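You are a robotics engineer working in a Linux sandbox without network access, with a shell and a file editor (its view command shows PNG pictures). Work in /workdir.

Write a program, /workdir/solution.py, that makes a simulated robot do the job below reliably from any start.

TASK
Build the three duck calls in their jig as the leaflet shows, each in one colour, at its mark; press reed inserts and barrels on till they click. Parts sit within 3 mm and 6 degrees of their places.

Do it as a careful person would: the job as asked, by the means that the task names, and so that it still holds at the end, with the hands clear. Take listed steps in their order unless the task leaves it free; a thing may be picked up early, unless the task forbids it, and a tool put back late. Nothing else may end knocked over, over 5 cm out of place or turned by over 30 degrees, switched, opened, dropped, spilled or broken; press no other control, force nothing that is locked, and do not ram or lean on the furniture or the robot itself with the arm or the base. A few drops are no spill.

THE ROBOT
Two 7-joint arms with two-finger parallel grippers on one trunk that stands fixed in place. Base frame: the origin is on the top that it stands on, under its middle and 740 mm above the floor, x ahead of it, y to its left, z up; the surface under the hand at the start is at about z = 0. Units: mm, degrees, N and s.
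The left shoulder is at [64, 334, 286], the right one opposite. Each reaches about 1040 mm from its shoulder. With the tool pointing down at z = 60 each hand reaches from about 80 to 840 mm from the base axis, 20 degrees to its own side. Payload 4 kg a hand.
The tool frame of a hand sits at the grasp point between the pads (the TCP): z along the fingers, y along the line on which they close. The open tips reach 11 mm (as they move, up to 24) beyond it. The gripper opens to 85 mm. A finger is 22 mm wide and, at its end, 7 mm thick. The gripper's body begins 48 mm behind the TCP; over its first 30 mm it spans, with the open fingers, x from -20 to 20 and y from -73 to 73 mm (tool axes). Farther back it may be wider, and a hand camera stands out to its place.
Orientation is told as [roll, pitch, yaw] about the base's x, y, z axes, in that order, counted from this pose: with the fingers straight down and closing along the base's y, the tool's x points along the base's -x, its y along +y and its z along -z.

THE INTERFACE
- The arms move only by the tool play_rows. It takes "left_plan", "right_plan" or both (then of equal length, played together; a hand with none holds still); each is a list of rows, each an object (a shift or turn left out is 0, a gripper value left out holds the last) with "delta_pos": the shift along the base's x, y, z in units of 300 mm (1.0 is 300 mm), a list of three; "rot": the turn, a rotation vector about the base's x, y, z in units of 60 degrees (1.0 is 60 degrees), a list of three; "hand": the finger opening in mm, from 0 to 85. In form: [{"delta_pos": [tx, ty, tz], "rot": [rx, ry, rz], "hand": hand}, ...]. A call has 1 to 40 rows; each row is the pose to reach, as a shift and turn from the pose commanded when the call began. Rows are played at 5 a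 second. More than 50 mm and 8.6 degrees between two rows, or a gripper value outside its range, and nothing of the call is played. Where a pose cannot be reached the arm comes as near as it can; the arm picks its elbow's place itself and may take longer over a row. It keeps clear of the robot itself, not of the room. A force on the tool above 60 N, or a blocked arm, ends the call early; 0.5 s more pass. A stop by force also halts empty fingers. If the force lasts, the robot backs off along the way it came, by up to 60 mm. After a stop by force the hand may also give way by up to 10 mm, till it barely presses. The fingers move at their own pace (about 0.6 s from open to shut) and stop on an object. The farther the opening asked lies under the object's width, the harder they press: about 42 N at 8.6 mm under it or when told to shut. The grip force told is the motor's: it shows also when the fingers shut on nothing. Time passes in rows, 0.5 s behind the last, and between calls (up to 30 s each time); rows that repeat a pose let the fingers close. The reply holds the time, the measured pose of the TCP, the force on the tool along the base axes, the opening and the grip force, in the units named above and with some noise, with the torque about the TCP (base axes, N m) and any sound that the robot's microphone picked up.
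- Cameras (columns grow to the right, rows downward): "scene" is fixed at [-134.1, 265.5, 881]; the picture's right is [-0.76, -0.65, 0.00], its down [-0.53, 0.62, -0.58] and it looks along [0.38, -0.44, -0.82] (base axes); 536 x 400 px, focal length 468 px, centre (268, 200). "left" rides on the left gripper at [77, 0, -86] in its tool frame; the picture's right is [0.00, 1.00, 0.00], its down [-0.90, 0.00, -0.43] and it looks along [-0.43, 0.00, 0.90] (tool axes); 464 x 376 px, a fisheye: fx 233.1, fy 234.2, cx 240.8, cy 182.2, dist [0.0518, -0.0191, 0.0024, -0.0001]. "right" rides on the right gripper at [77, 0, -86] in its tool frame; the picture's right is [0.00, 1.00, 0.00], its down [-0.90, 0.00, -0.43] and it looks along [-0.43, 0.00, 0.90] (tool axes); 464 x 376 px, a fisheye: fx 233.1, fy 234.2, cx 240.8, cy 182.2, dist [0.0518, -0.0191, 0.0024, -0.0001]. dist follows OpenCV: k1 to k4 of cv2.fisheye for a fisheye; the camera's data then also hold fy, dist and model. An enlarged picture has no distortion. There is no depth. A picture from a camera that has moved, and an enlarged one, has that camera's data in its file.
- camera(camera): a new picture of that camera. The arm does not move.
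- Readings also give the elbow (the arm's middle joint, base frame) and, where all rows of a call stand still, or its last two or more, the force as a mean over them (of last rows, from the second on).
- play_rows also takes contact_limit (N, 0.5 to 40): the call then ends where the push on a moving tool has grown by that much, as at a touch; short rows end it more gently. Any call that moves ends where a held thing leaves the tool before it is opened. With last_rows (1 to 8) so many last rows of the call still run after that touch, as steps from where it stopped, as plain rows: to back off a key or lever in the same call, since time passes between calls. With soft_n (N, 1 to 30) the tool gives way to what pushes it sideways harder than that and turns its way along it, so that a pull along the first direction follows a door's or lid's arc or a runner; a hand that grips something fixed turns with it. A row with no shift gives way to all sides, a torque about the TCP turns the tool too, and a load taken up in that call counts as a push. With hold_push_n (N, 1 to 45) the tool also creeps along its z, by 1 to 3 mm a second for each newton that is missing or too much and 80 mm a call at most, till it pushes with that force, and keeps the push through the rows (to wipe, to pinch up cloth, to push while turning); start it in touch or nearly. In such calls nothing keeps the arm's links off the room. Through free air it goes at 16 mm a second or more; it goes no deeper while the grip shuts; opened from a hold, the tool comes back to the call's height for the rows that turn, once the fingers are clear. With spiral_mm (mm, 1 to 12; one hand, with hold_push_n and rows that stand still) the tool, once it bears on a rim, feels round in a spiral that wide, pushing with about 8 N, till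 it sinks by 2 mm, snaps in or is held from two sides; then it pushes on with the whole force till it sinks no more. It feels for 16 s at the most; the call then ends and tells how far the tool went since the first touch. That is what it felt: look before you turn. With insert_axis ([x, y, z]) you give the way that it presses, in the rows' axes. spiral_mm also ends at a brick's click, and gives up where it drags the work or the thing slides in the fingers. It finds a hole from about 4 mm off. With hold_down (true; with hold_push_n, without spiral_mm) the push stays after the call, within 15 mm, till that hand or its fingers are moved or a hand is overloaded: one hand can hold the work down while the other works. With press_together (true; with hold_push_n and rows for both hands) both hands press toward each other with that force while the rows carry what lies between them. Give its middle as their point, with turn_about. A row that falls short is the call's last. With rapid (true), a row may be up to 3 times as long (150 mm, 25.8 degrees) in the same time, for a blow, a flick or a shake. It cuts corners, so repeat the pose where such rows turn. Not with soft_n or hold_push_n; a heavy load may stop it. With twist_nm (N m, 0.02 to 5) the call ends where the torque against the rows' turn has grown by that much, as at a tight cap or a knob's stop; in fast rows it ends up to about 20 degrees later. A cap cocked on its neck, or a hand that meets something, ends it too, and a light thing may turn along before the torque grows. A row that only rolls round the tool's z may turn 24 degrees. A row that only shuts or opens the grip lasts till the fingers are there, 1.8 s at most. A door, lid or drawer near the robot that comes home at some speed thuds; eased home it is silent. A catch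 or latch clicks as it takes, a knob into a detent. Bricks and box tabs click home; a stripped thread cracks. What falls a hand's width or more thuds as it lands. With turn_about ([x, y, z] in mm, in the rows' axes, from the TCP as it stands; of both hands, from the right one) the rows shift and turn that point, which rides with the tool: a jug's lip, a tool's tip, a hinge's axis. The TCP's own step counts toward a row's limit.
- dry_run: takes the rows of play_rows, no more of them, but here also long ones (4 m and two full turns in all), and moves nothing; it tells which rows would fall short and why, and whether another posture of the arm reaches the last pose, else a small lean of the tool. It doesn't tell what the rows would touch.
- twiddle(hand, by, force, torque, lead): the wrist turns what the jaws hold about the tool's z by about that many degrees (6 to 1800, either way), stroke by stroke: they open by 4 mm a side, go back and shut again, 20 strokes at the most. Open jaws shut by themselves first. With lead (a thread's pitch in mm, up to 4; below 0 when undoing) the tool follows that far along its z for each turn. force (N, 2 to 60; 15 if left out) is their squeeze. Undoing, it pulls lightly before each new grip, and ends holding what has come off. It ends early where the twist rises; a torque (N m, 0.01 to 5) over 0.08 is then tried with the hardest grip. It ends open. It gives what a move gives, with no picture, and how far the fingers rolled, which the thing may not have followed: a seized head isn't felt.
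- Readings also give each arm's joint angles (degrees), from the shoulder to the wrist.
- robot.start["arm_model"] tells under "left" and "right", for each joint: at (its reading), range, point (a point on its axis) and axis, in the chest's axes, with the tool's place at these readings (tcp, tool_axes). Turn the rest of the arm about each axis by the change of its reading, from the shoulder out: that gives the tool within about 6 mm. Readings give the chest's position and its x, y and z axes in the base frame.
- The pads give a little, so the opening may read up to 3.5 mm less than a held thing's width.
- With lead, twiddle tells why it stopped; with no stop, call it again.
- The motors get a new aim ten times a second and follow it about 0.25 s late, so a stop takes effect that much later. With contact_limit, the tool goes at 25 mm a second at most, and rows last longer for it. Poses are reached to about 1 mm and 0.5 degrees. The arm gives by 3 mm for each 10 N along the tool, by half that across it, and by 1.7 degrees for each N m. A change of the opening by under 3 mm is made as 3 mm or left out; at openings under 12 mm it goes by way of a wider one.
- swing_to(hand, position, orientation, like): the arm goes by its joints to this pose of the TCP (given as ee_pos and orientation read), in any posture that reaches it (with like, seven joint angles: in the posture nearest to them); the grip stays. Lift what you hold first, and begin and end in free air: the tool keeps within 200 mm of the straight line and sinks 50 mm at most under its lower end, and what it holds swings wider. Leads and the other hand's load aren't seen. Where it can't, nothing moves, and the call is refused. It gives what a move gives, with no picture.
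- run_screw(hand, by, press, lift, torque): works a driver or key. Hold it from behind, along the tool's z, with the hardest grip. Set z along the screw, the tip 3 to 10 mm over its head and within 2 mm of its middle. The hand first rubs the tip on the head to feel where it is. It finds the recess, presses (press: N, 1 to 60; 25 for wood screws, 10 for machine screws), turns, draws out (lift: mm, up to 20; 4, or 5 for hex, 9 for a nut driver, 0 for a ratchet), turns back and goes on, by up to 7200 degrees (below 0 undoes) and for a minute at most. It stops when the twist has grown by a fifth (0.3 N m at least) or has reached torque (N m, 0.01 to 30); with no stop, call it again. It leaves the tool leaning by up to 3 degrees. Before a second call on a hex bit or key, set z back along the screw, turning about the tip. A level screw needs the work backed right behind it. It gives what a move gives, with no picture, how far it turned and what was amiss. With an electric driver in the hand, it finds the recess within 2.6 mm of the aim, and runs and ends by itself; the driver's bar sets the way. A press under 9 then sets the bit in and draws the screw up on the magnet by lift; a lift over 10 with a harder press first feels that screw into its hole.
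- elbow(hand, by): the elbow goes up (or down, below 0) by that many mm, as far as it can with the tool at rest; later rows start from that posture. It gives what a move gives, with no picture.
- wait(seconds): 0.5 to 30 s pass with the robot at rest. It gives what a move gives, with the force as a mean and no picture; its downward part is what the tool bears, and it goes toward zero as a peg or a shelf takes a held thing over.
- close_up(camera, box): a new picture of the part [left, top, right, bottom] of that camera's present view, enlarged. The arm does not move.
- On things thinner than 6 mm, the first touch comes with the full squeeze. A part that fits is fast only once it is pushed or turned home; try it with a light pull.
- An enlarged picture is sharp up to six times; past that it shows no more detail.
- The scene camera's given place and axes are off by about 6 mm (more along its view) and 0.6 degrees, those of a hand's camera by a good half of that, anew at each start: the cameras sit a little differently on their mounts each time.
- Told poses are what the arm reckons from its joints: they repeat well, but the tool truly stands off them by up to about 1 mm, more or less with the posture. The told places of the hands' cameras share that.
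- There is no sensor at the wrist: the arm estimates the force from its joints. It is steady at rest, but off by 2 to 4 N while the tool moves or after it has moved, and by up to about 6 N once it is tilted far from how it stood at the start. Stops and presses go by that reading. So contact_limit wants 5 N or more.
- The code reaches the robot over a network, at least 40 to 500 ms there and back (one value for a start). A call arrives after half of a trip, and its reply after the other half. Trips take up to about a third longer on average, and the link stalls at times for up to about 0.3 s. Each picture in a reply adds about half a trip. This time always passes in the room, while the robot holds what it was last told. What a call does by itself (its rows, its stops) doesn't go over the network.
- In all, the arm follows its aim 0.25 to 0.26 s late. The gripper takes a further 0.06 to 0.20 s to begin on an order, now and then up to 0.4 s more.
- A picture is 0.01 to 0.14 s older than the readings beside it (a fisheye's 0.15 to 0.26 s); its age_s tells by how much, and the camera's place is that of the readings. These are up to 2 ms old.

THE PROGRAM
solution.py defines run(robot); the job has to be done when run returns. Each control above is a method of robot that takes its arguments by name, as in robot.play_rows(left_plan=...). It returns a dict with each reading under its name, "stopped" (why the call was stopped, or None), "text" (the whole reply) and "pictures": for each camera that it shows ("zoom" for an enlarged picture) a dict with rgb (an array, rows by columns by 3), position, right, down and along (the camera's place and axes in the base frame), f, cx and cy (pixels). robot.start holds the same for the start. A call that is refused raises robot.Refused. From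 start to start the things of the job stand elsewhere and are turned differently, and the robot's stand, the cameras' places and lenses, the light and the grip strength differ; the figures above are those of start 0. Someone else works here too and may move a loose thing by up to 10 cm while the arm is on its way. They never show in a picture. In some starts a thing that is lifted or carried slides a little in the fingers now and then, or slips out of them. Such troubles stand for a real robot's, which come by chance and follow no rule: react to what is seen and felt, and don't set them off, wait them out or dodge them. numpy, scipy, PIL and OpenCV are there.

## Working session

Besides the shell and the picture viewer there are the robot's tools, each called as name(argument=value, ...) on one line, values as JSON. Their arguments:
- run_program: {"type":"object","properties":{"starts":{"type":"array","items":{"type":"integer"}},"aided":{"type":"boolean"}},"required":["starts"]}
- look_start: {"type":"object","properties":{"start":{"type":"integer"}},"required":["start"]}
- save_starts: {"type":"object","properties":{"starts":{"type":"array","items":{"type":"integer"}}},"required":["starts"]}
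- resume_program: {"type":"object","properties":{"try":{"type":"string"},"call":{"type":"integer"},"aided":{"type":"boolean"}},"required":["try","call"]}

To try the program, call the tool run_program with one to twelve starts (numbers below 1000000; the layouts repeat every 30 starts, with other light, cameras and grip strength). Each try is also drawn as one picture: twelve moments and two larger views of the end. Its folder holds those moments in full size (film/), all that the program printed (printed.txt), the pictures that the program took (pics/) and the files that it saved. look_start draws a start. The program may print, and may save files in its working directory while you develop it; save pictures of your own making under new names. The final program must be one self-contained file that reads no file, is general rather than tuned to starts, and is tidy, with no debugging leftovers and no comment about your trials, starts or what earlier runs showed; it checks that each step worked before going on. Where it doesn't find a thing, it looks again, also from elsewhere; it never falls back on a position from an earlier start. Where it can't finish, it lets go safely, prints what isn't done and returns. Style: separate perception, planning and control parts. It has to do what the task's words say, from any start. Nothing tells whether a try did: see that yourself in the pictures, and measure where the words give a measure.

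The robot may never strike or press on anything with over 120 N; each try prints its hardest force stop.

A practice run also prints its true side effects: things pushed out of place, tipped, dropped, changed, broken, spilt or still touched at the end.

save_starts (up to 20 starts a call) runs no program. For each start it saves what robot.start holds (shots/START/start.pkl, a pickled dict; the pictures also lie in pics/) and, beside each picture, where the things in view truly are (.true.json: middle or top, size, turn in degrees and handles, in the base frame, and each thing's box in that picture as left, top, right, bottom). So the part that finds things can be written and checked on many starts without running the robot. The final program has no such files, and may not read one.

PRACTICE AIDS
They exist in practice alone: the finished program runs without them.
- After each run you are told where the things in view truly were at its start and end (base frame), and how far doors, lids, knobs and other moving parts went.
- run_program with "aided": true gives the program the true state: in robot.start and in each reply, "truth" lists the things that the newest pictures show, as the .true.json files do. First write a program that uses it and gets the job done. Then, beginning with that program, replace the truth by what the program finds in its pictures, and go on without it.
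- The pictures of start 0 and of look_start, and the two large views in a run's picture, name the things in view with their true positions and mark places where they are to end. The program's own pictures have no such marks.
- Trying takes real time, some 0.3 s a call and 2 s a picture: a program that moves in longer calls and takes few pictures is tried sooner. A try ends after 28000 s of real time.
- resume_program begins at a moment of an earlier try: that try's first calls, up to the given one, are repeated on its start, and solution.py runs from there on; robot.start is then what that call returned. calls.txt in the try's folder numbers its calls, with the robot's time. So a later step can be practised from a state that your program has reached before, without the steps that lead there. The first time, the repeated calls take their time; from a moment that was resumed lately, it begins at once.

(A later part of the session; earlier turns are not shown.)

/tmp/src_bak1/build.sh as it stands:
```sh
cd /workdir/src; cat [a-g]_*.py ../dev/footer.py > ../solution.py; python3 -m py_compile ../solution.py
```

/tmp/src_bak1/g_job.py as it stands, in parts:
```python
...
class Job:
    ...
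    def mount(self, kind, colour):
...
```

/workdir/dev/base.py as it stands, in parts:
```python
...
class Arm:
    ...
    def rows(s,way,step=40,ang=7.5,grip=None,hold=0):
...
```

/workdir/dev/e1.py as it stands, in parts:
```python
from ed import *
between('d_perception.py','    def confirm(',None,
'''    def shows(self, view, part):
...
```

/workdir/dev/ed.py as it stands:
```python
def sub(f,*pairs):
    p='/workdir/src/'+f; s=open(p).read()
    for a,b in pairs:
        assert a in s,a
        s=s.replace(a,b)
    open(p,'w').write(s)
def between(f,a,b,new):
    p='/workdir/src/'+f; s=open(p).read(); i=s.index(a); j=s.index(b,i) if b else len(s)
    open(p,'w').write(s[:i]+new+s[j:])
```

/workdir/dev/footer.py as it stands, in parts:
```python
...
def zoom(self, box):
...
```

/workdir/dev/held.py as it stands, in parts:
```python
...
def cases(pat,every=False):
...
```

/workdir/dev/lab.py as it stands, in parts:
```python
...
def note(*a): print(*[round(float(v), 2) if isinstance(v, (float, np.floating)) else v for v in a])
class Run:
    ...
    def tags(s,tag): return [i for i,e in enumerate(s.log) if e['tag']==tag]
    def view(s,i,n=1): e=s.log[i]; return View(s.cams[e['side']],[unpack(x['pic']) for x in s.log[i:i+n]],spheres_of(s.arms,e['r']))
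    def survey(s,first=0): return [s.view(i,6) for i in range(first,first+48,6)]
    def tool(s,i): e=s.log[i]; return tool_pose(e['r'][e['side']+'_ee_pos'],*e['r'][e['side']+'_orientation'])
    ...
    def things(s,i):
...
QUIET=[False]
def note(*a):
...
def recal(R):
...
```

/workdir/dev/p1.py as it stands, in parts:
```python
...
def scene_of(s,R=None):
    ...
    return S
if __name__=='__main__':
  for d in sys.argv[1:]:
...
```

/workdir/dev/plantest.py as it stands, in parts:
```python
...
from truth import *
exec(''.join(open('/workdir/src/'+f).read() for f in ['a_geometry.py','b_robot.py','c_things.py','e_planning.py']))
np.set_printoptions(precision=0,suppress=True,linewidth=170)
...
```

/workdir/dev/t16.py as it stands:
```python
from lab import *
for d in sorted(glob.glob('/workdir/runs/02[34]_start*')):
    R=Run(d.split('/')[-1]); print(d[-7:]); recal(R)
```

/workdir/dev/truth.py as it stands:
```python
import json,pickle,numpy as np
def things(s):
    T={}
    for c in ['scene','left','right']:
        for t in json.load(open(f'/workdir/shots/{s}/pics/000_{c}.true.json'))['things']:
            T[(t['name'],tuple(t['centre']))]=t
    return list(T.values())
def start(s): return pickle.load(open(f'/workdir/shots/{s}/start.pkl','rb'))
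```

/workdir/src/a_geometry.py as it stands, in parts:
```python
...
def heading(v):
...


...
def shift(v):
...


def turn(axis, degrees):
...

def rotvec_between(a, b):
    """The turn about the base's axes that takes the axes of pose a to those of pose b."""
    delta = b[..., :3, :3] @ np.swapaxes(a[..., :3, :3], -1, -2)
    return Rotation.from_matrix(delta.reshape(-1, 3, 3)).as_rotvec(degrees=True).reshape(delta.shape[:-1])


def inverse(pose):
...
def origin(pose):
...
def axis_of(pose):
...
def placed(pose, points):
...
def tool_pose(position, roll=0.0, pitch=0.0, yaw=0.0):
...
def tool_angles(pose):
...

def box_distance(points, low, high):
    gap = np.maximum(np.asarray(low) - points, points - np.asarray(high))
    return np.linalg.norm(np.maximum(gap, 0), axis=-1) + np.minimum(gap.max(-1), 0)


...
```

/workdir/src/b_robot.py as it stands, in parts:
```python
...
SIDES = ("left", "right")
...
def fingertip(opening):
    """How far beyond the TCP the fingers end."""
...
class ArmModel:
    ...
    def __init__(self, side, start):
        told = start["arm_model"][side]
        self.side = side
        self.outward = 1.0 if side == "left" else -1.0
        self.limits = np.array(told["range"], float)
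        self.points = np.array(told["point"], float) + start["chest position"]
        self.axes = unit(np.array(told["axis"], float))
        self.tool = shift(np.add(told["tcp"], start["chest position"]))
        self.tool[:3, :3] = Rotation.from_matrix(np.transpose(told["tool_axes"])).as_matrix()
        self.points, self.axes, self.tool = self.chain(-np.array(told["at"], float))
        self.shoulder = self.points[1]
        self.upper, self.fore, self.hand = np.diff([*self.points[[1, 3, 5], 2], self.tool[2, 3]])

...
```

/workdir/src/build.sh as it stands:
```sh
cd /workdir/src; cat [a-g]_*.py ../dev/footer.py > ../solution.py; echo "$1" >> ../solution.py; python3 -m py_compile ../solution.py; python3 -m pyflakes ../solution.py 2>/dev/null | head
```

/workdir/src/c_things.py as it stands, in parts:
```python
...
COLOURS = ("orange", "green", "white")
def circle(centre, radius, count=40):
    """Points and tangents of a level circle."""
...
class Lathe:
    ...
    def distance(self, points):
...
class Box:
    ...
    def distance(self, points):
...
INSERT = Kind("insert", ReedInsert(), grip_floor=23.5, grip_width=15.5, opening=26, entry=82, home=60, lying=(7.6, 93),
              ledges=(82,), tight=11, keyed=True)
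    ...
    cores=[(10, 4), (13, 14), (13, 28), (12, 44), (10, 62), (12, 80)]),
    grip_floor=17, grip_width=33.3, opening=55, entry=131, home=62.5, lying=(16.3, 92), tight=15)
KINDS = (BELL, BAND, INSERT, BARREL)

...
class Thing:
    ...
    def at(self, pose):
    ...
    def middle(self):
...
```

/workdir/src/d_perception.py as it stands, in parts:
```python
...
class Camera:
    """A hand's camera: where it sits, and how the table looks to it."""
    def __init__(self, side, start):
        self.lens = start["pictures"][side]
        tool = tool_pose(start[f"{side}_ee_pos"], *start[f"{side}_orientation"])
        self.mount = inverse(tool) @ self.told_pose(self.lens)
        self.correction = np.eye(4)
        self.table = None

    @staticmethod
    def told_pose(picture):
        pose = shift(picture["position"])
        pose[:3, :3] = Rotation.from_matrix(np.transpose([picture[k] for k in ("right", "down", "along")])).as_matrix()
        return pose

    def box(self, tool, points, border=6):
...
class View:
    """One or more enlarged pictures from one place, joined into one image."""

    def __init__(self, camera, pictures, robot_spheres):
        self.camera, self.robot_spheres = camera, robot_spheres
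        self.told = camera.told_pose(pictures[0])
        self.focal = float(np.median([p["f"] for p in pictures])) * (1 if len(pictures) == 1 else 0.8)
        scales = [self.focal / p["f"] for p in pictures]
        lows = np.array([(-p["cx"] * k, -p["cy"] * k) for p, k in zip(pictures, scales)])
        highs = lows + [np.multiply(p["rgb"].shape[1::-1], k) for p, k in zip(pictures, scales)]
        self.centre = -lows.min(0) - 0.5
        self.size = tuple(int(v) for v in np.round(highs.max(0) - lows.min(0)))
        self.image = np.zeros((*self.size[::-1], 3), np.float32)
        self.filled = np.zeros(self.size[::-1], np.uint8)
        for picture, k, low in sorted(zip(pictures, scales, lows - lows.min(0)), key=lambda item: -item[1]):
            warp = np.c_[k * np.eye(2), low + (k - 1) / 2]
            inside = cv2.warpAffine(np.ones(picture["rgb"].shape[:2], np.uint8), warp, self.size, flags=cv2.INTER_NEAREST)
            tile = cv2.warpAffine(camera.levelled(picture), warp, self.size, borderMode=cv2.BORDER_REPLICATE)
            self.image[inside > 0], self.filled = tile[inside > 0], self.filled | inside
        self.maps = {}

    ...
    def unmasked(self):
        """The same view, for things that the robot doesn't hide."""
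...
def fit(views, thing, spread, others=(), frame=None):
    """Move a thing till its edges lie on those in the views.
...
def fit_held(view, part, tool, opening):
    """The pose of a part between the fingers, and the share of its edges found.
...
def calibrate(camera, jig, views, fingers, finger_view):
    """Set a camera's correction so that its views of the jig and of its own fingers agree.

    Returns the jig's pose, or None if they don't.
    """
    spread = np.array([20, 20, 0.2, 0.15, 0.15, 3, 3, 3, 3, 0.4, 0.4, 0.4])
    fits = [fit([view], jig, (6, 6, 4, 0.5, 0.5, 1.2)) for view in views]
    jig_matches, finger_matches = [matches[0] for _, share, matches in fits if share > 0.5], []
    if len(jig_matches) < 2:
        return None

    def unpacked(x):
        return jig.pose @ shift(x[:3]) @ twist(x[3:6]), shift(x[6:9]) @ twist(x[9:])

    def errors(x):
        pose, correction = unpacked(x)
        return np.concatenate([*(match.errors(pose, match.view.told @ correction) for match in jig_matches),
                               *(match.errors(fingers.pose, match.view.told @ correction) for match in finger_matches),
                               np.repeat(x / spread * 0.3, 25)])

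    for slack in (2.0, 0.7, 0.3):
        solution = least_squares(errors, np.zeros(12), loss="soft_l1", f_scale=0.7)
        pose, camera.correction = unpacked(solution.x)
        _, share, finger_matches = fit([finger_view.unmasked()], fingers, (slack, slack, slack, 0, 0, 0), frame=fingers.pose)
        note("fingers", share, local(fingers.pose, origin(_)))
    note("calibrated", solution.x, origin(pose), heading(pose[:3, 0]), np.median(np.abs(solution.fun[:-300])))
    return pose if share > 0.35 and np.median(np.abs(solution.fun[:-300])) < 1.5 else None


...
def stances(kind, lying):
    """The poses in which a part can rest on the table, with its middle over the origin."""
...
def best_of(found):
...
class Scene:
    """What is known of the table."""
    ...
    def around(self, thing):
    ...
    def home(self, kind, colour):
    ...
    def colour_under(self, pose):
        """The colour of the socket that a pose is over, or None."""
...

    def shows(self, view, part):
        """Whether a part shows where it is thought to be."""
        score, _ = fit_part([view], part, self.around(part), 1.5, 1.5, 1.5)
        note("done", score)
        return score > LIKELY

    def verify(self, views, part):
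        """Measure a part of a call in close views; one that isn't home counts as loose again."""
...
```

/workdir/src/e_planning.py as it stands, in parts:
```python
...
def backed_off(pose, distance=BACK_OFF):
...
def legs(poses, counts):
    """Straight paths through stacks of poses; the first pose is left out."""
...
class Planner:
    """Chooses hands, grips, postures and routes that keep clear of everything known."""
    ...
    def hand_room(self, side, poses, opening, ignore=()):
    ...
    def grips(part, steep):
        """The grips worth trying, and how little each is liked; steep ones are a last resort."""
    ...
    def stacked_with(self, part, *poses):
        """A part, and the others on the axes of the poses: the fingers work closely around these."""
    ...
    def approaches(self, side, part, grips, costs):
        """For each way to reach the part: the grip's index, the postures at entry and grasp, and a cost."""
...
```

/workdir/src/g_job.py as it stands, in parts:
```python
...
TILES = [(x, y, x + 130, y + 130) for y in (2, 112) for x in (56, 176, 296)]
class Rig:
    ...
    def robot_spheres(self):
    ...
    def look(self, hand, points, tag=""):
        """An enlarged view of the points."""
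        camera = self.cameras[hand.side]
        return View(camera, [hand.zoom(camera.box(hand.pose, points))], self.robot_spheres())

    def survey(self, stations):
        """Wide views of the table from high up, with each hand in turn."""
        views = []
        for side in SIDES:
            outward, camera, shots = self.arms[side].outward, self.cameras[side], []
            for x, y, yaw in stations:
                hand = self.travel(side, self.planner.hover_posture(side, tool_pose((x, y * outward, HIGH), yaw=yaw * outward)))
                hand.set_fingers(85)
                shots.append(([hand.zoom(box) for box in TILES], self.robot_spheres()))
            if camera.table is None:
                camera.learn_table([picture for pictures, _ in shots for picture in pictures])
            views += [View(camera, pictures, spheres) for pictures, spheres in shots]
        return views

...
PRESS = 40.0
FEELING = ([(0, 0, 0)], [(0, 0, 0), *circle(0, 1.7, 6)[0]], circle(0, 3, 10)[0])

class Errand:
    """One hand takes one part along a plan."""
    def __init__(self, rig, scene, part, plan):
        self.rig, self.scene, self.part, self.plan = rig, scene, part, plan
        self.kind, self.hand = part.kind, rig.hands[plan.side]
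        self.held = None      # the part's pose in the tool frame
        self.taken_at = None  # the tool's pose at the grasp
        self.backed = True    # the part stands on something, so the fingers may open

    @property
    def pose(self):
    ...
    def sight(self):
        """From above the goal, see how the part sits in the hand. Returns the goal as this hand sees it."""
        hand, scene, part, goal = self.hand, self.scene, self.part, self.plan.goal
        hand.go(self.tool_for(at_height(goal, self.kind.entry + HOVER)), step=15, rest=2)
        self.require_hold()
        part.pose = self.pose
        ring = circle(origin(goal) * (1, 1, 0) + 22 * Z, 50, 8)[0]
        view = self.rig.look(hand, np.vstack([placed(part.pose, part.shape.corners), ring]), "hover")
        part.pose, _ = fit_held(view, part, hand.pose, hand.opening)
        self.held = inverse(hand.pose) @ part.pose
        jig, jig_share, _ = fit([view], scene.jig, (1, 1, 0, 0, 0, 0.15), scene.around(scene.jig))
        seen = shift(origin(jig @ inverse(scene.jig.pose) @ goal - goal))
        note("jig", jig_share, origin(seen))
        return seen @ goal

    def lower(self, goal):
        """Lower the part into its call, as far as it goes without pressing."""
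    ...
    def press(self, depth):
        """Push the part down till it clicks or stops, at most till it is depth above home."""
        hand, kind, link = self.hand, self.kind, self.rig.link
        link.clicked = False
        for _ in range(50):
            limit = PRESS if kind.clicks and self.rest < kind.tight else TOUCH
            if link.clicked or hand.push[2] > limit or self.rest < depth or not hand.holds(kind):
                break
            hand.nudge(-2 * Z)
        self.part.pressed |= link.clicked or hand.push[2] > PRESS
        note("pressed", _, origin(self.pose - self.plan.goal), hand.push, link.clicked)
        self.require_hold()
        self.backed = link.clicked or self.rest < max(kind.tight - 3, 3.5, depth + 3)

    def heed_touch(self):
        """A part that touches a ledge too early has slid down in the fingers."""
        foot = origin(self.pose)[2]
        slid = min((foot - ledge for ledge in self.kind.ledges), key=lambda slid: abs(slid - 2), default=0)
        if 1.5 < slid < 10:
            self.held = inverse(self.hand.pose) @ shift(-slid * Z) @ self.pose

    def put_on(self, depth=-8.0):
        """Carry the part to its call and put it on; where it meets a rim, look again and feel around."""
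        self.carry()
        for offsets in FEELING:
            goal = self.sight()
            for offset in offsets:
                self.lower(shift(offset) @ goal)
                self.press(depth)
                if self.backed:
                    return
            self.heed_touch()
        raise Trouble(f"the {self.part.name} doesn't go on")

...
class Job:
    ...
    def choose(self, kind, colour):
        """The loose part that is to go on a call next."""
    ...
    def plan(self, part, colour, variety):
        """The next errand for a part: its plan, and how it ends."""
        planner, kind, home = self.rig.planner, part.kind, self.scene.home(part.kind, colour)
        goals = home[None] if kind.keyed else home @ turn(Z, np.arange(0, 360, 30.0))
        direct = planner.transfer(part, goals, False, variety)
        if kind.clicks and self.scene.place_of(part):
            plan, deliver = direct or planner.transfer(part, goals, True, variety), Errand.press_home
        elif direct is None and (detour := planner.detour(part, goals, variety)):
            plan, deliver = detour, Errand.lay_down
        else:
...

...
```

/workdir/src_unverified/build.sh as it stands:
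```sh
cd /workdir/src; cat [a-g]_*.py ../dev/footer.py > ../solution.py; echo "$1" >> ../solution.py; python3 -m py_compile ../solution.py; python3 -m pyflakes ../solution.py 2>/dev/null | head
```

```bash
cd /workdir/dev; cat > t19.py <<'EOF'
from lab import *
for d in ('023_start11','023_start13','024_start17'):
  R=Run(d)
  for side in SIDES:
    idx=[i for i,e in enumerate(R.log) if e['side']==side and (i==0 or e['r']['clock']!=R.log[i-1]['r']['clock'])]
    T=np.array([R.tool(i) for i in idx]); C=np.array([Camera.told_pose(R.log[i]['pic']) for i in idx]); D=origin(C)-origin(T)
    A=np.concatenate([T[:,:3,:3],np.tile(np.eye(3),(len(T),1,1))],2).reshape(-1,6); x=np.linalg.lstsq(A,D.ravel(),rcond=None)[0]; res=(D.ravel()-A@x).reshape(-1,3)
    x0=np.linalg.lstsq(A[:,:3],D.ravel(),rcond=None)[0]; res0=(D.ravel()-A[:,:3]@x0).reshape(-1,3)
    rv=rotvec_between(T@R.cams[side].mount,C)
    print(d,side,len(idx),'m',x[:3],'e',x[3:],'res',res.std(0),'res0',res0.std(0),'start m',origin(R.cams[side].mount),'rot',rv.mean(0),rv.std(0))
    if d=='024_start17' and side=='left':
        for k in range(0,40,2): print('   ',idx[k],R.log[idx[k]]['tag'][:6],origin(T[k]).round(),tool_angles(T[k]).round(),D[k]-T[k,:3,:3]@x[:3],rv[k])
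EOF
python3 t19.py
```

```text
023_start11 left 44 m [ 76.79   0.   -86.13] e [0.21 1.08 0.38] res [0.15 0.16 0.13] res0 [0.2  0.25 0.13] start m [ 76.6   1.  -86.5] rot [ 0.01 -0.    0.02] [0.03 0.03 0.03]
023_start11 right 47 m [ 76.84   0.04 -86.03] e [ 0.16 -0.22  0.03] res [0.17 0.15 0.15] res0 [0.18 0.17 0.15] start m [ 76.7   -0.08 -86.2 ] rot [ 0.01  0.02 -0.04] [0.04 0.04 0.03]
023_start13 left 26 m [ 76.77   0.01 -86.11] e [-0.54  0.78  0.27] res [0.19 0.2  0.18] res0 [0.19 0.23 0.18] start m [ 77.6   0.8 -86.7] rot [-0.08 -0.01 -0.03] [0.07 0.09 0.04]
023_start13 right 38 m [ 76.8    0.02 -86.09] e [ 0.21 -0.08  0.04] res [0.12 0.15 0.18] res0 [0.13 0.16 0.18] start m [ 76.25   0.   -86.13] rot [-0.09 -0.02  0.04] [0.04 0.04 0.03]
024_start17 left 201 m [ 76.82  -0.   -86.05] e [-0.51  0.88  0.44] res [0.17 0.17 0.23] res0 [0.18 0.18 0.23] start m [ 77.15   0.77 -86.33] rot [ 0.06 -0.07 -0.05] [0.09 0.06 0.03]
    0 tile [230. 500. 350.] [  0.   0. -90.] [-0.65  0.83  0.71] [ 0.09  0.   -0.09]
    12 tile [230.  40. 350.] [ 0. -0. 90.] [-0.4   0.92  0.42] [ 0.05 -0.11 -0.09]
    48 jig [318. 177. 350.] [-0.  0. 20.] [-0.47  0.68  0.25] [-0.01 -0.06 -0.05]
    50 jig [384. 200. 350.] [  -0.    0. -160.] [-0.75  0.82  0.38] [ 0.22 -0.1  -0.01]
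    52 finger [360. 192. 190.] [   0.    0. -160.] [-0.41  0.64  0.58] [ 0.16 -0.1  -0.06]
    59 block [431. 312. 190.] [ 0.  0. 40.] [-0.82  0.7   0.45] [-0.04 -0.17  0.02]
    61 block [447. 324. 190.] [  -0.    0. -140.] [-0.43  0.73  0.31] [ 0.17 -0.07 -0.05]
    63 study  [434. 509. 191.] [  0.   0. 160.] [-0.51  1.12  0.21] [ 0.06 -0.15 -0.03]
    65 study  [416. 516. 190.] [ -0.  -0. -20.] [-0.52  0.99  0.88] [ 0.05 -0.   -0.1 ]
    67 hover [358. 271. 150.] [ 0. -0. 91.] [-0.31  0.72  0.52] [-0.01 -0.21 -0.03]
    69 pick [315. 433. 147.] [  -0.  -15. -150.] [-0.42  0.89  0.46] [ 0.17 -0.09 -0.02]
    71 hover [362. 187. 147.] [   0.  -15. -150.] [-0.72  1.03  0.16] [ 0.17 -0.05 -0.07]
    73 pick [423. 513. 146.] [   0.    0. -146.] [-0.6   1.2   0.71] [ 0.14 -0.03 -0.04]
    75 done [358. 101. 153.] [  -0.    0. -134.] [-0.56  0.92  0.35] [ 0.15 -0.05 -0.09]
    79 check [349. 183. 190.] [-0. -0. 20.] [-0.13  0.64  0.25] [-0.02 -0.08  0.  ]
    85 check [368. 189. 190.] [  -0.    0. -160.] [-0.32  0.96  0.48] [ 0.1  -0.06 -0.01]
    101 check [349. 182. 190.] [ 0.  0. 20.] [-0.66  0.8   0.35] [-0.   -0.11 -0.05]
    107 check [368. 189. 190.] [  -0.    0. -160.] [-0.54  0.47  0.68] [ 0.17 -0.11 -0.03]
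    115 hover [359. 186. 175.] [  -0.    0. -179.] [-0.57  1.03  0.31] [ 0.12 -0.11 -0.02]
    117 pick [420. 367. 116.] [   0.    0. -156.] [-0.4   0.77  0.08] [ 0.17 -0.04 -0.04]
024_start17 right 136 m [ 76.82  -0.02 -86.1 ] e [ 0.22 -0.03  0.03] res [0.15 0.16 0.21] res0 [0.15 0.17 0.21] start m [ 76.6   -0.03 -86.5 ] rot [ 0.05 -0.07 -0.06] [0.06 0.08 0.03]
```

```bash
cd /workdir/dev; cat > /tmp/e.py <<'EOF'
import sys; sys.path.insert(0,'/workdir/dev')
from ed import *
sub('d_perception.py',('''        tool = tool_pose(start[f"{side}_ee_pos"], *start[f"{side}_orientation"])
        self.mount = inverse(tool) @ self.told_pose(self.lens)
        self.correction = np.eye(4)
        self.table = None

    @staticmethod
    def told_pose(picture):
        pose = shift(picture["position"])
        pose[:3, :3] = Rotation.from_matrix(np.transpose([picture[k] for k in ("right", "down", "along")])).as_matrix()
        return pose
''','''        tool = tool_pose(start[f"{side}_ee_pos"], *start[f"{side}_orientation"])
        self.mount = inverse(tool) @ pose_from(self.lens["position"], [self.lens[k] for k in ("right", "down", "along")])
        self.correction = np.eye(4)
        self.table = None
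'''),('''    def __init__(self, camera, pictures, robot_spheres):
        self.camera, self.robot_spheres = camera, robot_spheres
        self.told = camera.told_pose(pictures[0])
''','''    def __init__(self, camera, tool, pictures, robot_spheres):
        self.camera, self.robot_spheres = camera, robot_spheres
        self.told = tool @ camera.mount
'''))
sub('a_geometry.py',('''def rotvec_between''','''def pose_from(position, axes):
    pose = shift(position)
    pose[:3, :3] = Rotation.from_matrix(np.transpose(axes)).as_matrix()
    return pose


def rotvec_between'''))
sub('b_robot.py',('''        self.tool = shift(np.add(told["tcp"], start["chest position"]))
        self.tool[:3, :3] = Rotation.from_matrix(np.transpose(told["tool_axes"])).as_matrix()
''','''        self.tool = pose_from(np.add(told["tcp"], start["chest position"]), told["tool_axes"])
'''))
sub('g_job.py',("View(camera, [hand.zoom","View(camera, hand.pose, [hand.zoom"),
("shots.append(([hand.zoom(box) for box in TILES], self.robot_spheres()))","shots.append((hand.pose, [hand.zoom(box) for box in TILES], self.robot_spheres()))"),
("for pictures, _ in shots","for _, pictures, _ in shots"),("[View(camera, pictures, spheres) for pictures, spheres in shots]","[View(camera, *shot) for shot in shots]"))
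EOF
python3 /tmp/e.py; sed -i "s/return View(s.cams\[e\['side'\]\],\[unpack/return View(s.cams[e['side']],s.tool(i),[unpack/" lab.py
python3 t16.py | grep -v fingers | sed 's/calibrated//' | cut -c1-150; python3 held.py 02[34]
```

```text
start10
 [ 0.9   3.36 -0.05 -0.03  0.04 -0.35  2.95 -0.63  3.25 -0.08  0.07  0.12] [307.98 134.5   -0.05] -0.03 0.22
 [ 0.95  3.52  0.05 -0.01  0.03 -0.29 -1.45  1.14 -1.63  0.17  0.33  0.04] [308.03 134.66   0.05] 0.04 0.14
start11
 [ 1.31 -1.44 -0.08  0.01  0.05  0.13 -1.47 -0.58 -0.99 -0.22  0.47 -0.15] [357.91 -65.32  -0.08] -0.03 0.16
 [ 0.94 -1.06 -0.23 -0.04  0.    0.04 -0.31 -0.65  2.04  0.04 -0.14  0.25] [357.54 -64.94  -0.23] -0.12 0.26
start12
start13
 [-0.67 -1.18  0.18 -0.07  0.05 -0.03 -2.14 -1.73 -2.27  0.38 -0.08  0.02] [308.49 -65.27   0.18] -0.12 0.13
 [-0.9  -0.    0.36  0.06  0.09 -0.1   0.21 -1.45 -7.05  0.12  0.29  0.12] [308.27 -64.09   0.36] -0.19 0.2
start14
 [-2.2   1.08  0.22 -0.1   0.02  0.35 -0.1  -0.95  2.37  0.11 -0.13 -0.14] [358.15 -14.74   0.22] 0.24 0.19
 [-2.37  2.28 -0.12  0.06  0.03  0.26 -0.83 -1.75 -3.98 -0.    0.12 -0.17] [357.99 -13.55  -0.12] 0.14 0.27
start15
 [ 0.88 -1.55  0.25  0.01  0.07 -2.19  2.51 -1.26 -1.21  0.16 -0.35  0.22] [357.96 -15.06   0.25] -0.08 0.18
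 [ 0.9  -1.98 -0.38 -0.03  0.02 -2.14 -1.63 -1.48 -4.04 -0.1   0.05  0.19] [357.99 -15.49  -0.38] -0.03 0.19
start16
 [ 1.39  2.02  0.05 -0.01  0.    0.09 -2.41  1.09 -0.63  0.09 -0.4   0.11] [308.12  84.84   0.05] -0.15 0.22
 [ 2.09  1.04 -0.32 -0.05  0.03 -0.01  4.08 -1.35 -2.45  0.07 -0.    0.14] [308.82  83.86  -0.32] -0.25 0.17
_start9
 [ 1.69 -0.36 -0.29  0.05  0.05 -1.31  2.34  1.96  1.07 -0.12 -0.29 -0.19] [357.15 -14.26  -0.29] -0.11 0.23
 [ 2.75 -1.18  0.01 -0.01  0.03 -1.14 -1.94 -0.28  0.61 -0.25 -0.24  0.13] [358.22 -15.06   0.01] 0.06 0.16
start17
 [-0.96 -3.65  0.12 -0.02  0.05 -2.11  5.44 -0.33 -6.86  0.25 -0.27  0.43] [358.18 184.7    0.12] -0.02 0.14
 [-1.   -3.69  0.2  -0.05  0.1  -2.05 -2.26 -2.21  0.24 -0.34 -0.24  0.33] [358.14 184.66   0.2 ] 0.04 0.2
bell
10  59 orange b true [-0.1 -0.7  0.6] 1 st 0.56 [-0.2  0.  -0. ] sl 0.59 [-0.   0.   0.1] -0.2
10  62 green be true [ 1.5 -0.4  0.6] 1 st 0.40 [ 0.2 -0.3 -0.2] sl 0.46 [-0.4 -0.1 -0.9] 0.4
11 107 orange b true [ 0.6 -0.2  0.8] 0 st 0.51 [ 0.8 -0.1  0.1] sl 0.56 [0.1 0.  0.3] -0.1
11 110 green be true [ 0.6 -0.3 -0.3] 1 st 0.46 [ 0.1 -0.2 -0.1] sl 0.54 [ 0.  -0.   0.1] -0.1
11 113 white be true [ 0.6  0.3 -2.3] 1 st 0.47 [ 0.9 -0.  -1.5] sl 0.55 [-0.9  0.  -0.4] -0.8
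13  59 orange b true [ 0.3  0.4 -0.1] 0 st 0.41 [-0.1  0.1  0.4] sl 0.52 [0.3 0.  0.7] -0.3
13  62 green be true [-0.5  0.3  0.5] 0 st 0.48 [0.1 0.2 0. ] sl 0.51 [ 0.1 -0.   0.2] -0.0
13  65 white be true [ 0.1 -0.9  0.3] 1 st 0.49 [-0.7  0.1  0.2] sl 0.49 [0.2 0.1 0.4] -0.2
14  59 orange b true [ 1.   1.3 -0.1] 0 st 0.44 [-0.1  0.1 -0.3] sl 0.49 [-0.1 -0.  -0.2] 0.0
15  59 orange b true [-1.1  0.1  0.6] 1 st 0.53 [-1.5  0.   0.1] sl 0.57 [0.  0.  0.2] -0.2
15  62 green be true [-0.8 -0.   0.8] 1 st 0.44 [-0.5  0.  -0. ] sl 0.52 [-0.2 -0.1 -0.1] -0.1
15  65 white be true [-0.6 -0.7 -0.2] 0 st 0.60 [-0.5 -0.3 -0.2] sl 0.65 [0.3 0.  0.4] -1.1
16  60 orange b true [-0.1 -0.6 -0.1] 0 st 0.64 [-0.4  0.   0. ] sl 0.67 [ 0.  -0.   0.1] -0.2
16  63 green be true [-1.2  0.1  0.3] 1 st 0.43 [-0.7  0.2 -0. ] sl 0.50 [ 0.1 -0.   0.3] -0.3
16  66 white be true [-1.1 -0.3  0.1] 1 st 0.41 [-0.2  0.1 -0.1] sl 0.47 [-2.9 -0.2 -2. ] -2.0
17  67 orange b true [ 1.5 -0.3  0.5] 0 st 0.64 [1.1 0.1 0.4] sl 0.69 [ 0.3 -0.   0.5] -0.2
17  70 green be true [-0.7  0.4  0.6] 2 st 0.39 [-0.6  0.3  0.5] sl 0.48 [-1.2  0.   0.6] -4.2
17  74 white be true [-0.5  0.3  0.5] 1 st 0.53 [-0.6  0.1  0.3] sl 0.57 [-0.   0.   0.3] -0.5
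band
11 116 brass ba true [ 0.2 -0.1 -0.3] 0 st 0.61 [-0.2  0.1 -0.1] sl 0.70 [-0.1 -0.  -0.1] 0.5
11 119 brass ba true [-1.3 -0.3 -0.1] 0 st 0.62 [-0.7 -0.  -0.2] sl 0.65 [0.1 0.  0.1] 1.0
11 122 brass ba true [-1.1  0.8  0.6] 0 st 0.67 [-0.9  0.1 -0.1] sl 0.70 [-0.5  0.  -0.4] -0.0
13  68 brass ba true [-0.1 -0.4 -0.1] 0 st 0.66 [ 0.6  0.  -0. ] sl 0.69 [0.2 0.  0.3] 0.4
13  71 brass ba true [-0.5 -0.1 -0.4] 0 st 0.69 [-0.3  0.2 -0.1] sl 0.74 [ 0.3 -0.   0.1] 0.2
13  74 brass ba true [-0.1  0.7 -0.2] 0 st 0.57 [-0.5  0.1  0.1] sl 0.64 [ 0.1  0.  -0.1] 0.7
15 117 brass ba true [-0.6 -0.2  0.3] 0 st 0.69 [-1.1 -0.1 -0.4] sl 0.73 [-0.  -0.  -0.1] 0.5
16  69 brass ba true [-1.5 -0.2  0.3] 0 st 0.73 [-0.6  0.1 -0.4] sl 0.77 [-0.2  0.  -0.2] 0.2
16  72 brass ba true [-0.5 -0.3 -0.7] 1 st 0.59 [-0.1  0.  -0.3] sl 0.67 [-0.1  0.  -0.2] 0.4
16  75 brass ba true [ 1.4  0.7 -0.3] 0 st 0.60 [ 1.1  0.  -0.6] sl 0.67 [0.4 0.  0.4] 0.8
17  89 brass ba true [-0.3  0.3  0.1] 0 st 0.54 [ 0.3  0.  -0.2] sl 0.63 [0.4 0.  0.4] 0.8
17  93 brass ba true [0.4 0.2 0.2] 0 st 0.58 [ 0.6  0.  -0.1] sl 0.70 [ 0.1 -0.   0. ] 0.2
17  96 brass ba true [-0.3 -0.2 -0.1] 0 st 0.66 [0.1 0.  0.1] sl 0.68 [ 0. -0.  0.] 0.3
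insert
11 125 orange i true [ 0.6  0.6 -0.2] 1 st 0.46 [ 0.9 -0.2 -0.1] sl 0.53 [-0.7 -0.  -1.1] 1.0
11 128 green in true [ 0.7 -0.   0.1] 0 st 0.55 [ 0.5 -0.1 -0.1] sl 0.56 [-0.6 -0.  -0.9] 0.9
11 131 white in true [-1.   0.2  0.2] 1 st 0.40 [-0.3 -0.5  0.3] sl 0.47 [0.9 0.1 1. ] -0.6
13  77 orange i true [ 0.4 -0.1  0.2] 2 st 0.39 [0.3 0.2 0.8] sl 0.42 [ 4.3 -0.2  4.8] -2.3
13  80 green in true [-0.9  0.9 -0. ] 0 st 0.51 [-0.5  0.1  0.3] sl 0.58 [ 0.2 -0.   0.2] 0.0
13  83 white in true [-0.9  0.6 -0.1] 0 st 0.60 [-0.1  0.1  0.5] sl 0.61 [-0.7  0.  -1. ] 0.7
16  78 orange i true [-0.5 -0.7 -1.6] 0 st 0.39 [-0.4  0.1  0.4] sl 0.47 [-0.8  0.  -3.2] -3.3
16  82 green in true [-1.1  0.3 -0.1] 0 st 0.46 [-1.4  0.1 -0.1] sl 0.50 [-1.3 -0.  -0.8] 0.8
17 111 orange i true [-0.1  0.1  0.3] 1 st 0.45 [ 0.4  0.2 -0.1] sl 0.55 [ 3.1 -0.3  1.9] -2.4
17 115 green in true [-0.7 -0.5  0.4] 1 st 0.47 [-0.6 -0.3  0.2] sl 0.61 [-1.   0.  -3.1] -4.4
17 118 white in true [-1.5 -0.3 -0.2] 1 st 0.49 [-1.1 -0.2  0.2] sl 0.59 [-0.7  0.  -2.7] -3.6
barrel
11 134 orange b true [-0.1  0.1 -0.9] 1 st 0.54 [-0.8 -0.2 -0.2] sl 0.64 [-1.   0.1 -0.8] -0.8
11 137 green ba true [ 0.2 -0.9  0.8] 1 st 0.37 [-0.8 -0.3  0.3] sl 0.49 [ 2.4  0.2 -0.7] -7.6
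13  86 orange b true [ 1.  -0.2  0.4] 1 st 0.48 [ 0.4 -0.1  0. ] sl 0.53 [-0.1  0.1  0.4] 0.1
17 539 orange b true [-0.3 -0.8  0.6] 1 st 0.64 [-2.2 -0.   0.3] sl 0.71 [ 0.5  0.  -0.3] -3.9
17 548 green ba true [2.2 0.6 1.1] 2 st 0.39 [-0.4  0.1  0.2] sl 0.60 [ 5.6 -0.4  0.9] -7.0
```

```bash
cd /workdir/dev; cat > /tmp/e.py <<'EOF'
import sys; sys.path.insert(0,'/workdir/dev')
from ed import *
between('d_perception.py','def fit_held','def calibrate','''def fit_held(view, part, tool, opening, height_known):
    """The pose of an upright part between the fingers.

    One view hardly tells a part that sits further back from one that has slid down. So small
    differences are taken for the former and large ones for the latter, unless a touch has told its height.
    """
    tip, half = fingertip(opening), opening / 2
    hand = [Thing("hand", Box(*corners), tool) for corners in (
        ((-10, half + 2.5, tip - 60), (10, half + 20, tip - 1)), ((-10, -half - 20, tip - 60), (10, -half - 2.5, tip - 1)),
        ((-19, -40, -80), (19, 40, -47)))]
    pads = shift(origin(tool) + (tip - 8) * axis_of(tool)) @ turn(Z, heading(tool[:3, 1]) - 90)
    if height_known:
        starts = [(x * pads[:3, 0], (1.5, 0.3, 0.2, 0, 0.5, 0)) for x in (0, -3, 3, -6, 6)]
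    else:
        starts = [(0 * Z, (0.8, 0.3, 0.2, 0, 0.3, 0)), *((z * Z, (0.25, 0.3, 1.3, 0, 0.3, 0)) for z in (-2.5, -5, -8))]
    found = []
    for offset, spread in starts:
        pose, share, _ = fit([view.unmasked()], part.at(shift(offset) @ part.pose), spread, hand, pads)
        aside, _, up = np.abs(origin(pose - part.pose) @ pads[:3, :3])
        found.append((share - (0.01 * aside if height_known else 0.04 * aside ** 2 + min(0.05 * up, 0.1)), pose))
    note("held", *[f"{s:.2f}{(origin(p - part.pose) @ pads[:3, :3]).round(1)}" for s, p in found])
    return best_of(found)[1]


''')
EOF
python3 /tmp/e.py
cat > t20.py <<'EOF'
from held import *
QUIET[0]=True; rows={}
for s,i,R,p,tool,tr,T in cases('02[34]'):
    v=R.view(i); op=R.log[i]['r'][R.log[i]['side']+'_grip_width']; ax=np.c_[np.cross(tool[:3,1],-Z),tool[:3,1],Z]; out=[]
    base=fit_held(v,p,tool,op,True)
    for dz,dx,known in ((0,.6,0),(0,-.6,0),(2,0,0),(4,0,0),(7,0,0),(0,4,1),(0,-5,1)):
        q=fit_held(v,p.at(shift(dz*Z+dx*ax[:,0])@base),tool,op,known); out.append((origin(q-base)@ax)[0])
    rows.setdefault(p.kind.name,[]).append(np.r_[int(s),i,(origin(base-p.pose)@ax)[0],out])
np.set_printoptions(precision=1)
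for k in rows:
    A=np.array(rows[k]); print(k,'rms',np.sqrt((A[:,2:]**2).mean(0))); print(A[np.abs(A[:,3:]).max(1)>.9])
EOF
time python3 t20.py
```

```text
bell rms [0.8 0.2 0.2 0.3 0.1 0.1 0.1 0.1]
[]
band rms [0.7 0.1 0.2 0.1 0.1 0.1 0.1 0.1]
[]
insert rms [0.9 0.2 0.3 0.5 0.1 0.1 1.1 0.1]
[[ 11.  131.   -0.4   0.4  -0.4   1.1   0.    0.    0.    0. ]
 [ 13.   77.    0.5   0.3  -0.1   1.2   0.1   0.1   0.2   0.1]
 [ 17.  115.   -0.7   0.1   0.1  -0.    0.    0.    3.6   0. ]]
barrel rms [1.5 0.5 0.5 0.7 0.1 0.1 0.5 0.7]
[[ 11.  134.   -0.8   0.   -0.6  -0.   -0.   -0.   -0.2  -1.3]
 [ 11.  137.   -1.3   0.6  -0.3   1.5  -0.2   0.2   0.5  -0.4]
 [ 17.  539.   -2.6  -0.1  -0.6  -0.    0.   -0.   -0.   -1. ]
 [ 17.  548.   -1.6   0.8  -0.6   0.1  -0.1   0.1   1.    0.1]]
real	1m27.766s
user	2m36.444s
sys	0m0.757s
```

```bash
cd /workdir/dev; cat >> lab.py <<'EOF'
def scene_at(R,i):
    e=R.log[i]; S=Scene(); S.sockets=e['sockets']
    for t in R.things(i):
        if t.name=='leaflet': S.leaflet=t; t.berth=8
        if t.name=='jig': S.jig=t
        if t.name=='reed block': S.block=t
    for p,(pose,pr) in zip(S.parts,e['parts']): p.pose,p.pressed=pose,pr
    S.calls={c:[S.parts[k] for k in v] for c,v in e['calls'].items()}
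    return S
def groups(R,prefix):
    out=[]
    for i,e in enumerate(R.log):
        if e['tag'].startswith(prefix):
            if out and out[-1][-1]==i-1 and R.log[i-1]['tag']==e['tag'] and (prefix!='study' or len(out[-1])<4): out[-1].append(i)
            else: out.append([i])
    return out
EOF
cat > t21.py <<'EOF'
from lab import *
R=Run('024_start17'); QUIET[0]=True; J=recal(R); QUIET[0]=False
for g in groups(R,'check'):
    S=scene_at(R,g[0]); S.jig.pose=shift((358.1,184.7,0)); top=max(len(c) for c in S.calls.values()); P=[c[-1] for c in S.calls.values() if len(c)==top]
    for c,call in S.calls.items():
        for p in call: p.pose=S.home(p.kind,c)
    for k,p in enumerate(P): S.verify([R.view(i) for i in g[k::len(P)]],p)
EOF
python3 t21.py | paste - - 
```

```text
verify orange bell 1.29	home? [-0.83  1.02 -0.36] 0.05 0.0
verify green bell 1.27	home? [ 0.38  0.8  -0.29] 0.07 0.0
verify white bell 1.08	home? [-0.03  0.15 -0.57] 0.23 0.0
verify brass band 1.27	home? [ 1.15  0.05 -0.18] 0.48 0.0
verify brass band 1.25	home? [ 0.06 -0.09 -0.05] 1.19 0.0
verify brass band 1.28	home? [ 0.62  1.19 -0.11] 1.51 0.0
verify orange insert 1.15	home? [ 0.01  0.5  -0.21] 0.74 2.0
verify green insert 1.19	home? [ 0.18 -0.29 -0.54] 0.7 0.48
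verify orange barrel 1.4	home? [ 0.4   1.22 -0.37] 1.57 0.0
verify green barrel 1.16	home? [-0.64 -0.7  -0.61] 2.56 0.0
verify orange barrel 1.4	home? [ 0.24  1.15 -0.51] 1.54 0.0
verify green barrel 1.41	home? [-0.5  -0.54 -0.61] 2.42 0.0
verify orange barrel 1.31	home? [ 0.26  1.   -0.38] 1.46 0.0
verify green barrel 1.32	home? [-0.26 -0.48 -0.25] 2.01 0.0
```

```bash
cd /workdir/dev; cat > /tmp/e.py <<'EOF'
import sys; sys.path.insert(0,'/workdir/dev')
from ed import *
sub('d_perception.py',('''    def shows(self, view, part):''','''    def seen_goal(self, view, goal):
        """Where one view shows a goal on the jig: over its socket, or over the bell that stands there."""
        jig = fit([view], self.jig, (1, 1, 0.5, 0, 0, 0.15), self.around(self.jig))[0]
        offset = origin(jig @ inverse(self.jig.pose) @ goal - goal)
        note("jig", offset)
        for bell in self.calls[self.colour_under(goal)][:1]:
            pose, share, _ = fit([view], bell.at(shift(offset) @ bell.pose), (0.5, 0.5, 0, 0, 0, 0), self.around(bell))
            note("bell", share, origin(pose - bell.pose))
            if share > 0.3:
                offset = origin(pose - bell.pose)
        return shift(offset * (1, 1, 0)) @ goal

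    def shows(self, view, part):'''),
('''    pads = shift(origin(tool) + (tip - 8) * axis_of(tool)) @ turn(Z, heading(tool[:3, 1]) - 90)
''','''    pads = shift(origin(tool) + (tip - 8) * axis_of(tool)) @ level_axes(tool)
'''))
sub('a_geometry.py',('''def box_distance''','''def level_axes(tool):
    """Upright axes with y along the line on which the fingers close."""
    return turn(Z, heading(tool[:3, 1]) - 90)


def box_distance'''))
sub('c_things.py',('lying=(16.3, 92), tight=15','lying=(16.3, 92),\n    ledges=(82, 88, 102, 130), tight=15'))
sub('g_job.py',('''FEELING = ([(0, 0, 0)], [(0, 0, 0), *circle(0, 1.7, 6)[0]], circle(0, 3, 10)[0])''',
'''FEELING = (((0, 0),),  # where to try after each look: along the pads, and across them
           ((0, 0), (1.6, 0), (-1.6, 0)),
           ((0, 0), (3.2, 0), (-3.2, 0), (0, 1.6), (0, -1.6), (4.8, 0), (-4.8, 0), (2, 1.6), (-2, 1.6), (2, -1.6), (-2, -1.6)))'''),
('''        self.backed = True    # the part stands on something, so the fingers may open
''','''        self.backed = True    # the part stands on something, so the fingers may open
        self.touched = False  # a touch has told how high it is
'''),
('''        part.pose, _ = fit_held(view, part, hand.pose, hand.opening)
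        self.held = inverse(hand.pose) @ part.pose
        jig, jig_share, _ = fit([view], scene.jig, (1, 1, 0, 0, 0, 0.15), scene.around(scene.jig))
        seen = shift(origin(jig @ inverse(scene.jig.pose) @ goal - goal))
        note("jig", jig_share, origin(seen))
        return seen @ goal
''','''        part.pose = fit_held(view, part, hand.pose, hand.opening, self.touched)
        self.held = inverse(hand.pose) @ part.pose
        return self.scene.seen_goal(view, goal)
'''),("hand, scene, part, goal = self.hand, self.scene, self.part, self.plan.goal","hand, part, goal = self.hand, self.part, self.plan.goal"),
('''        """A part that touches a ledge too early has slid down in the fingers."""
        foot = origin(self.pose)[2]
        slid = min((foot - ledge for ledge in self.kind.ledges), key=lambda slid: abs(slid - 2), default=0)
        if 1.5 < slid < 10:
''','''        """The ledge that the part stands on tells how far it has slid in the fingers."""
        foot = origin(self.pose)[2]
        slid = min((foot - ledge for ledge in self.kind.ledges), key=lambda slid: abs(slid - 1))
        self.touched = -6 < slid < 12
        if self.touched:
'''),
('''            for offset in offsets:
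                self.lower(shift(offset) @ goal)
''','''            for offset in offsets:
                self.lower(shift(level_axes(self.hand.pose)[:3, :2] @ offset) @ goal)
'''),('note("pressed", _, origin','note("pressed", origin'))
EOF
python3 /tmp/e.py; sh ../src/build.sh
cat > p2.py <<'EOF'
from p1 import *
QUIET[0]=True
def setup(d):
    R=Run(d); s=int(d.split('start')[1]); S=scene_of(s); S.jig=R.things(R.tags('pick')[0])[1]
    J=Job.__new__(Job); J.scene=S
    class rig: planner=Planner(R.arms,S)
    J.rig=rig; return R,S,J
def build_to(S,kind):
    for k in KINDS[:KINDS.index(kind)]:
        for c in COLOURS:
            p=next(p for p in S.loose if p.kind is k and p.colour in (c,'brass')); p.pose=S.home(k,c); S.calls[c].append(p)
if __name__=='__main__':
    R,S,J=setup('024_start17'); build_to(S,INSERT); p=[p for p in S.parts if p.name=='white insert'][0]
    p.pose=shift((482,-150,7.6))@pose_from((0,0,0),[(-.11,-.05,.99),np.cross((-.45,.89,-0.05),(-.11,-.05,.99)),(-.45,.89,-0.05)])@shift(-p.shape.middle)
    P=J.rig.planner; g,c=P.grips(p,False); print(p.pose)
    for side in SIDES:
        gr=p.pose@g; path=legs([gr,gr,backed_off(gr)],(1,4)); print(side,P.hand_room(side,path,p.kind.opening,[p]).min(1),origin(gr)[:,2],tool_angles(gr[0]))
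        i,e,s,cc=P.approaches(side,p,g,c); print(i,cc)
        home=S.home(INSERT,'white'); pl=home@g; print([tool_angles(x).round() for x in pl]); print(P.hand_room(side,pl,26,P.stacked_with(p,home)))
EOF
python3 p2.py
```

```text
[[  -0.12    0.88   -0.45  497.87]
 [  -0.03    0.45    0.89 -181.18]
 [   0.99    0.12   -0.03    8.58]
 [   0.      0.      0.      1.  ]]
left [10.19 11.3  11.79 11.64 -9.5  11.3  11.79 11.64] [24.08 26.03 27.23 27.65 24.08 26.03 27.23 27.65] [ -0.    56.6  116.98]
[1 1 2 2 2 3 1 2 3 3 3 3 5 0 0 5 5 6 6 7 5 6 7 7 6 7] [1.58 2.07 2.45 2.85 2.85 3.09 3.19 3.3  3.49 3.49 3.89 3.89 4.18 4.37 4.5  4.58 5.07 5.45 5.85 6.09 6.19 6.3  6.49 6.89 8.22 9.71]
[array([   0.,  -35., -173.]), array([   0.,  -45., -173.]), array([   0.,  -55., -173.]), array([   0.,  -65., -173.]), array([ 0., 35.,  7.]), array([ 0., 45.,  7.]), array([-0., 55.,  7.]), array([ 0., 65.,  7.])]
[ 42.42  42.45  25.28 -14.9   42.42  42.45  25.28 -14.9 ]
right [10.19 11.3  11.79 11.64 -9.5  11.3  11.79 11.64] [24.08 26.03 27.23 27.65 24.08 26.03 27.23 27.65] [ -0.    56.6  116.98]
[1 1 1 2 2 2 3 0 0 3 3 2 1 3 0 5 5 5 6 6 6 7 3 7 7 6 5 7 7] [1.58 1.98 2.32 2.45 2.46 2.85 3.09 3.25 3.44 3.49 3.89 4.08 4.1  4.28 4.36 4.58 4.98 5.32 5.45 5.46 5.85 6.09 6.14 6.49 6.89 7.08 7.1  7.28 9.14]
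[array([   0.,  -35., -173.]), array([   0.,  -45., -173.]), array([   0.,  -55., -173.]), array([   0.,  -65., -173.]), array([ 0., 35.,  7.]), array([ 0., 45.,  7.]), array([-0., 55.,  7.]), array([ 0., 65.,  7.])]
[ 42.42  42.45  25.28 -14.9   42.42  42.45  25.28 -14.9 ]
```

```bash
cd /workdir/dev; cat > /tmp/e.py <<'EOF'
import sys; sys.path.insert(0,'/workdir/dev')
from ed import *
sub('g_job.py',("goals = home[None] if kind.keyed else","goals = home[None] if kind.keyed and part.upright else"))
EOF
python3 /tmp/e.py; sh ../src/build.sh
cat > p3.py <<'EOF'
from p2 import *
rng=np.random.default_rng(int(sys.argv[1]))
for d in sys.argv[2:]:
  for kind in KINDS:
    R,S,J=setup(d); build_to(S,kind); out=[]
    for n in range(4):
        c=COLOURS[rng.integers(3)]; p=J.choose(kind,c); old=p.pose
        while True:
            pose=shift((rng.uniform(80,560),origin(S.jig.pose)[1]+rng.uniform(-330,330),0))@turn(Z,rng.uniform(0,360))@stances(kind,True)[0]@turn(Z,rng.uniform(0,360))
            gap=min(t.distance(placed(pose,kind.shape.hull)).min() for t in S.around(p))
            if gap>0 and np.hypot(*(p.at(pose).middle[:2]-(64,334)))>90 and np.hypot(*(p.at(pose).middle[:2]-(64,-334)))>90: break
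        p.pose=pose; s=f"{kind.name[:3]} g{gap:.0f}"; t0=time.time()
        for _ in range(4):
            try: plan,dl=J.plan(p,c,0)
            except Trouble as e: s+=f' FAIL{p.middle.round()}{heading(axis_of(p.pose)):.0f}'; break
            s+=f" {dl.__name__[:3]}{plan.cost:.0f}"; p.pose=plan.goal
            if dl in (Errand.put_on,Errand.press_home): break
        out.append(s+f" {time.time()-t0:.0f}s"); p.pose=old
    print(d[-2:],' | '.join(out))
EOF
time python3 p3.py 0 024_start17 023_start11 023_start13 023_start15 023_start10
```

```text
17 bel g32 put6 0s | bel g15 put7 0s | bel g37 put4 0s | bel g65 put2 1s
17 ban g87 lay6 put1 2s | ban g65 put3 0s | ban g117 put7 0s | ban g189 FAIL[120. 405.  16.]-77 0s
17 ins g177 lay12 sta2 pre1 2s | ins g83 sta5 pre0 0s | ins g170 sta6 pre0 1s | ins g55 lay11 sta6 pre0 2s
17 bar g19 FAIL[301. 356.  16.]179 0s | bar g46 put3 1s | bar g200 FAIL[ 87. 426.  16.]-7 0s | bar g193 put8 0s
11 bel g96 put1 1s | bel g1 lay5 put1 2s | bel g2 lay8 put1 2s | bel g4 FAIL[544. -24.  16.]93 0s
11 ban g148 put4 0s | ban g49 put2 1s | ban g69 put12 0s | ban g83 put7 0s
11 ins g121 sta3 pre1 1s | ins g176 sta6 pre1 1s | ins g37 sta5 pre0 1s | ins g109 sta2 pre1 1s
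11 bar g26 put10 0s | bar g6 put4 0s | bar g117 put8 0s | bar g187 put3 1s
13 bel g50 lay7 put1 2s | bel g27 put3 1s | bel g68 lay5 put3 1s | bel g30 lay8 put1 1s
13 ban g47 put3 0s | ban g19 put3 1s | ban g161 lay6 put13 1s | ban g9 FAIL[557. 121.  16.]175 0s
13 ins g96 lay11 sta3 pre0 2s | ins g36 lay12 sta4 pre1 1s | ins g15 sta4 pre1 0s | ins g114 sta7 pre0 0s
13 bar g29 lay6 put2 2s | bar g54 put1 1s | bar g10 put3 0s | bar g39 put1 0s
15 bel g78 put5 0s | bel g28 lay6 put3 2s | bel g33 put4 1s | bel g31 put4 0s
15 ban g58 lay5 put4 1s | ban g21 put5 0s | ban g46 put8 0s | ban g24 put5 1s
15 ins g30 sta6 pre0 1s | ins g25 sta4 pre1 0s | ins g0 FAIL[ 534. -238.    8.]-53 0s | ins g20 sta6 pre0 0s
15 bar g4 FAIL[444. 111.  16.]-31 0s | bar g105 put5 0s | bar g186 put5 0s | bar g158 put8 0s
10 bel g69 put6 0s | bel g5 FAIL[380.  78.  16.]-139 0s | bel g33 put1 0s | bel g47 lay6 put5 1s
10 ban g44 put2 0s | ban g11 FAIL[308. -25.  16.]56 0s | ban g82 lay4 put2 1s | ban g32 put7 0s
10 ins g50 lay12 sta2 pre0 2s | ins g33 sta8 pre0 0s | ins g13 lay9 sta3 pre1 2s | ins g144 sta6 pre0 1s
10 bar g47 lay6 put5 1s | bar g153 lay8 put8 1s | bar g27 put12 0s | bar g62 put4 1s
real	0m55.390s
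user	0m56.960s
sys	0m0.536s
```

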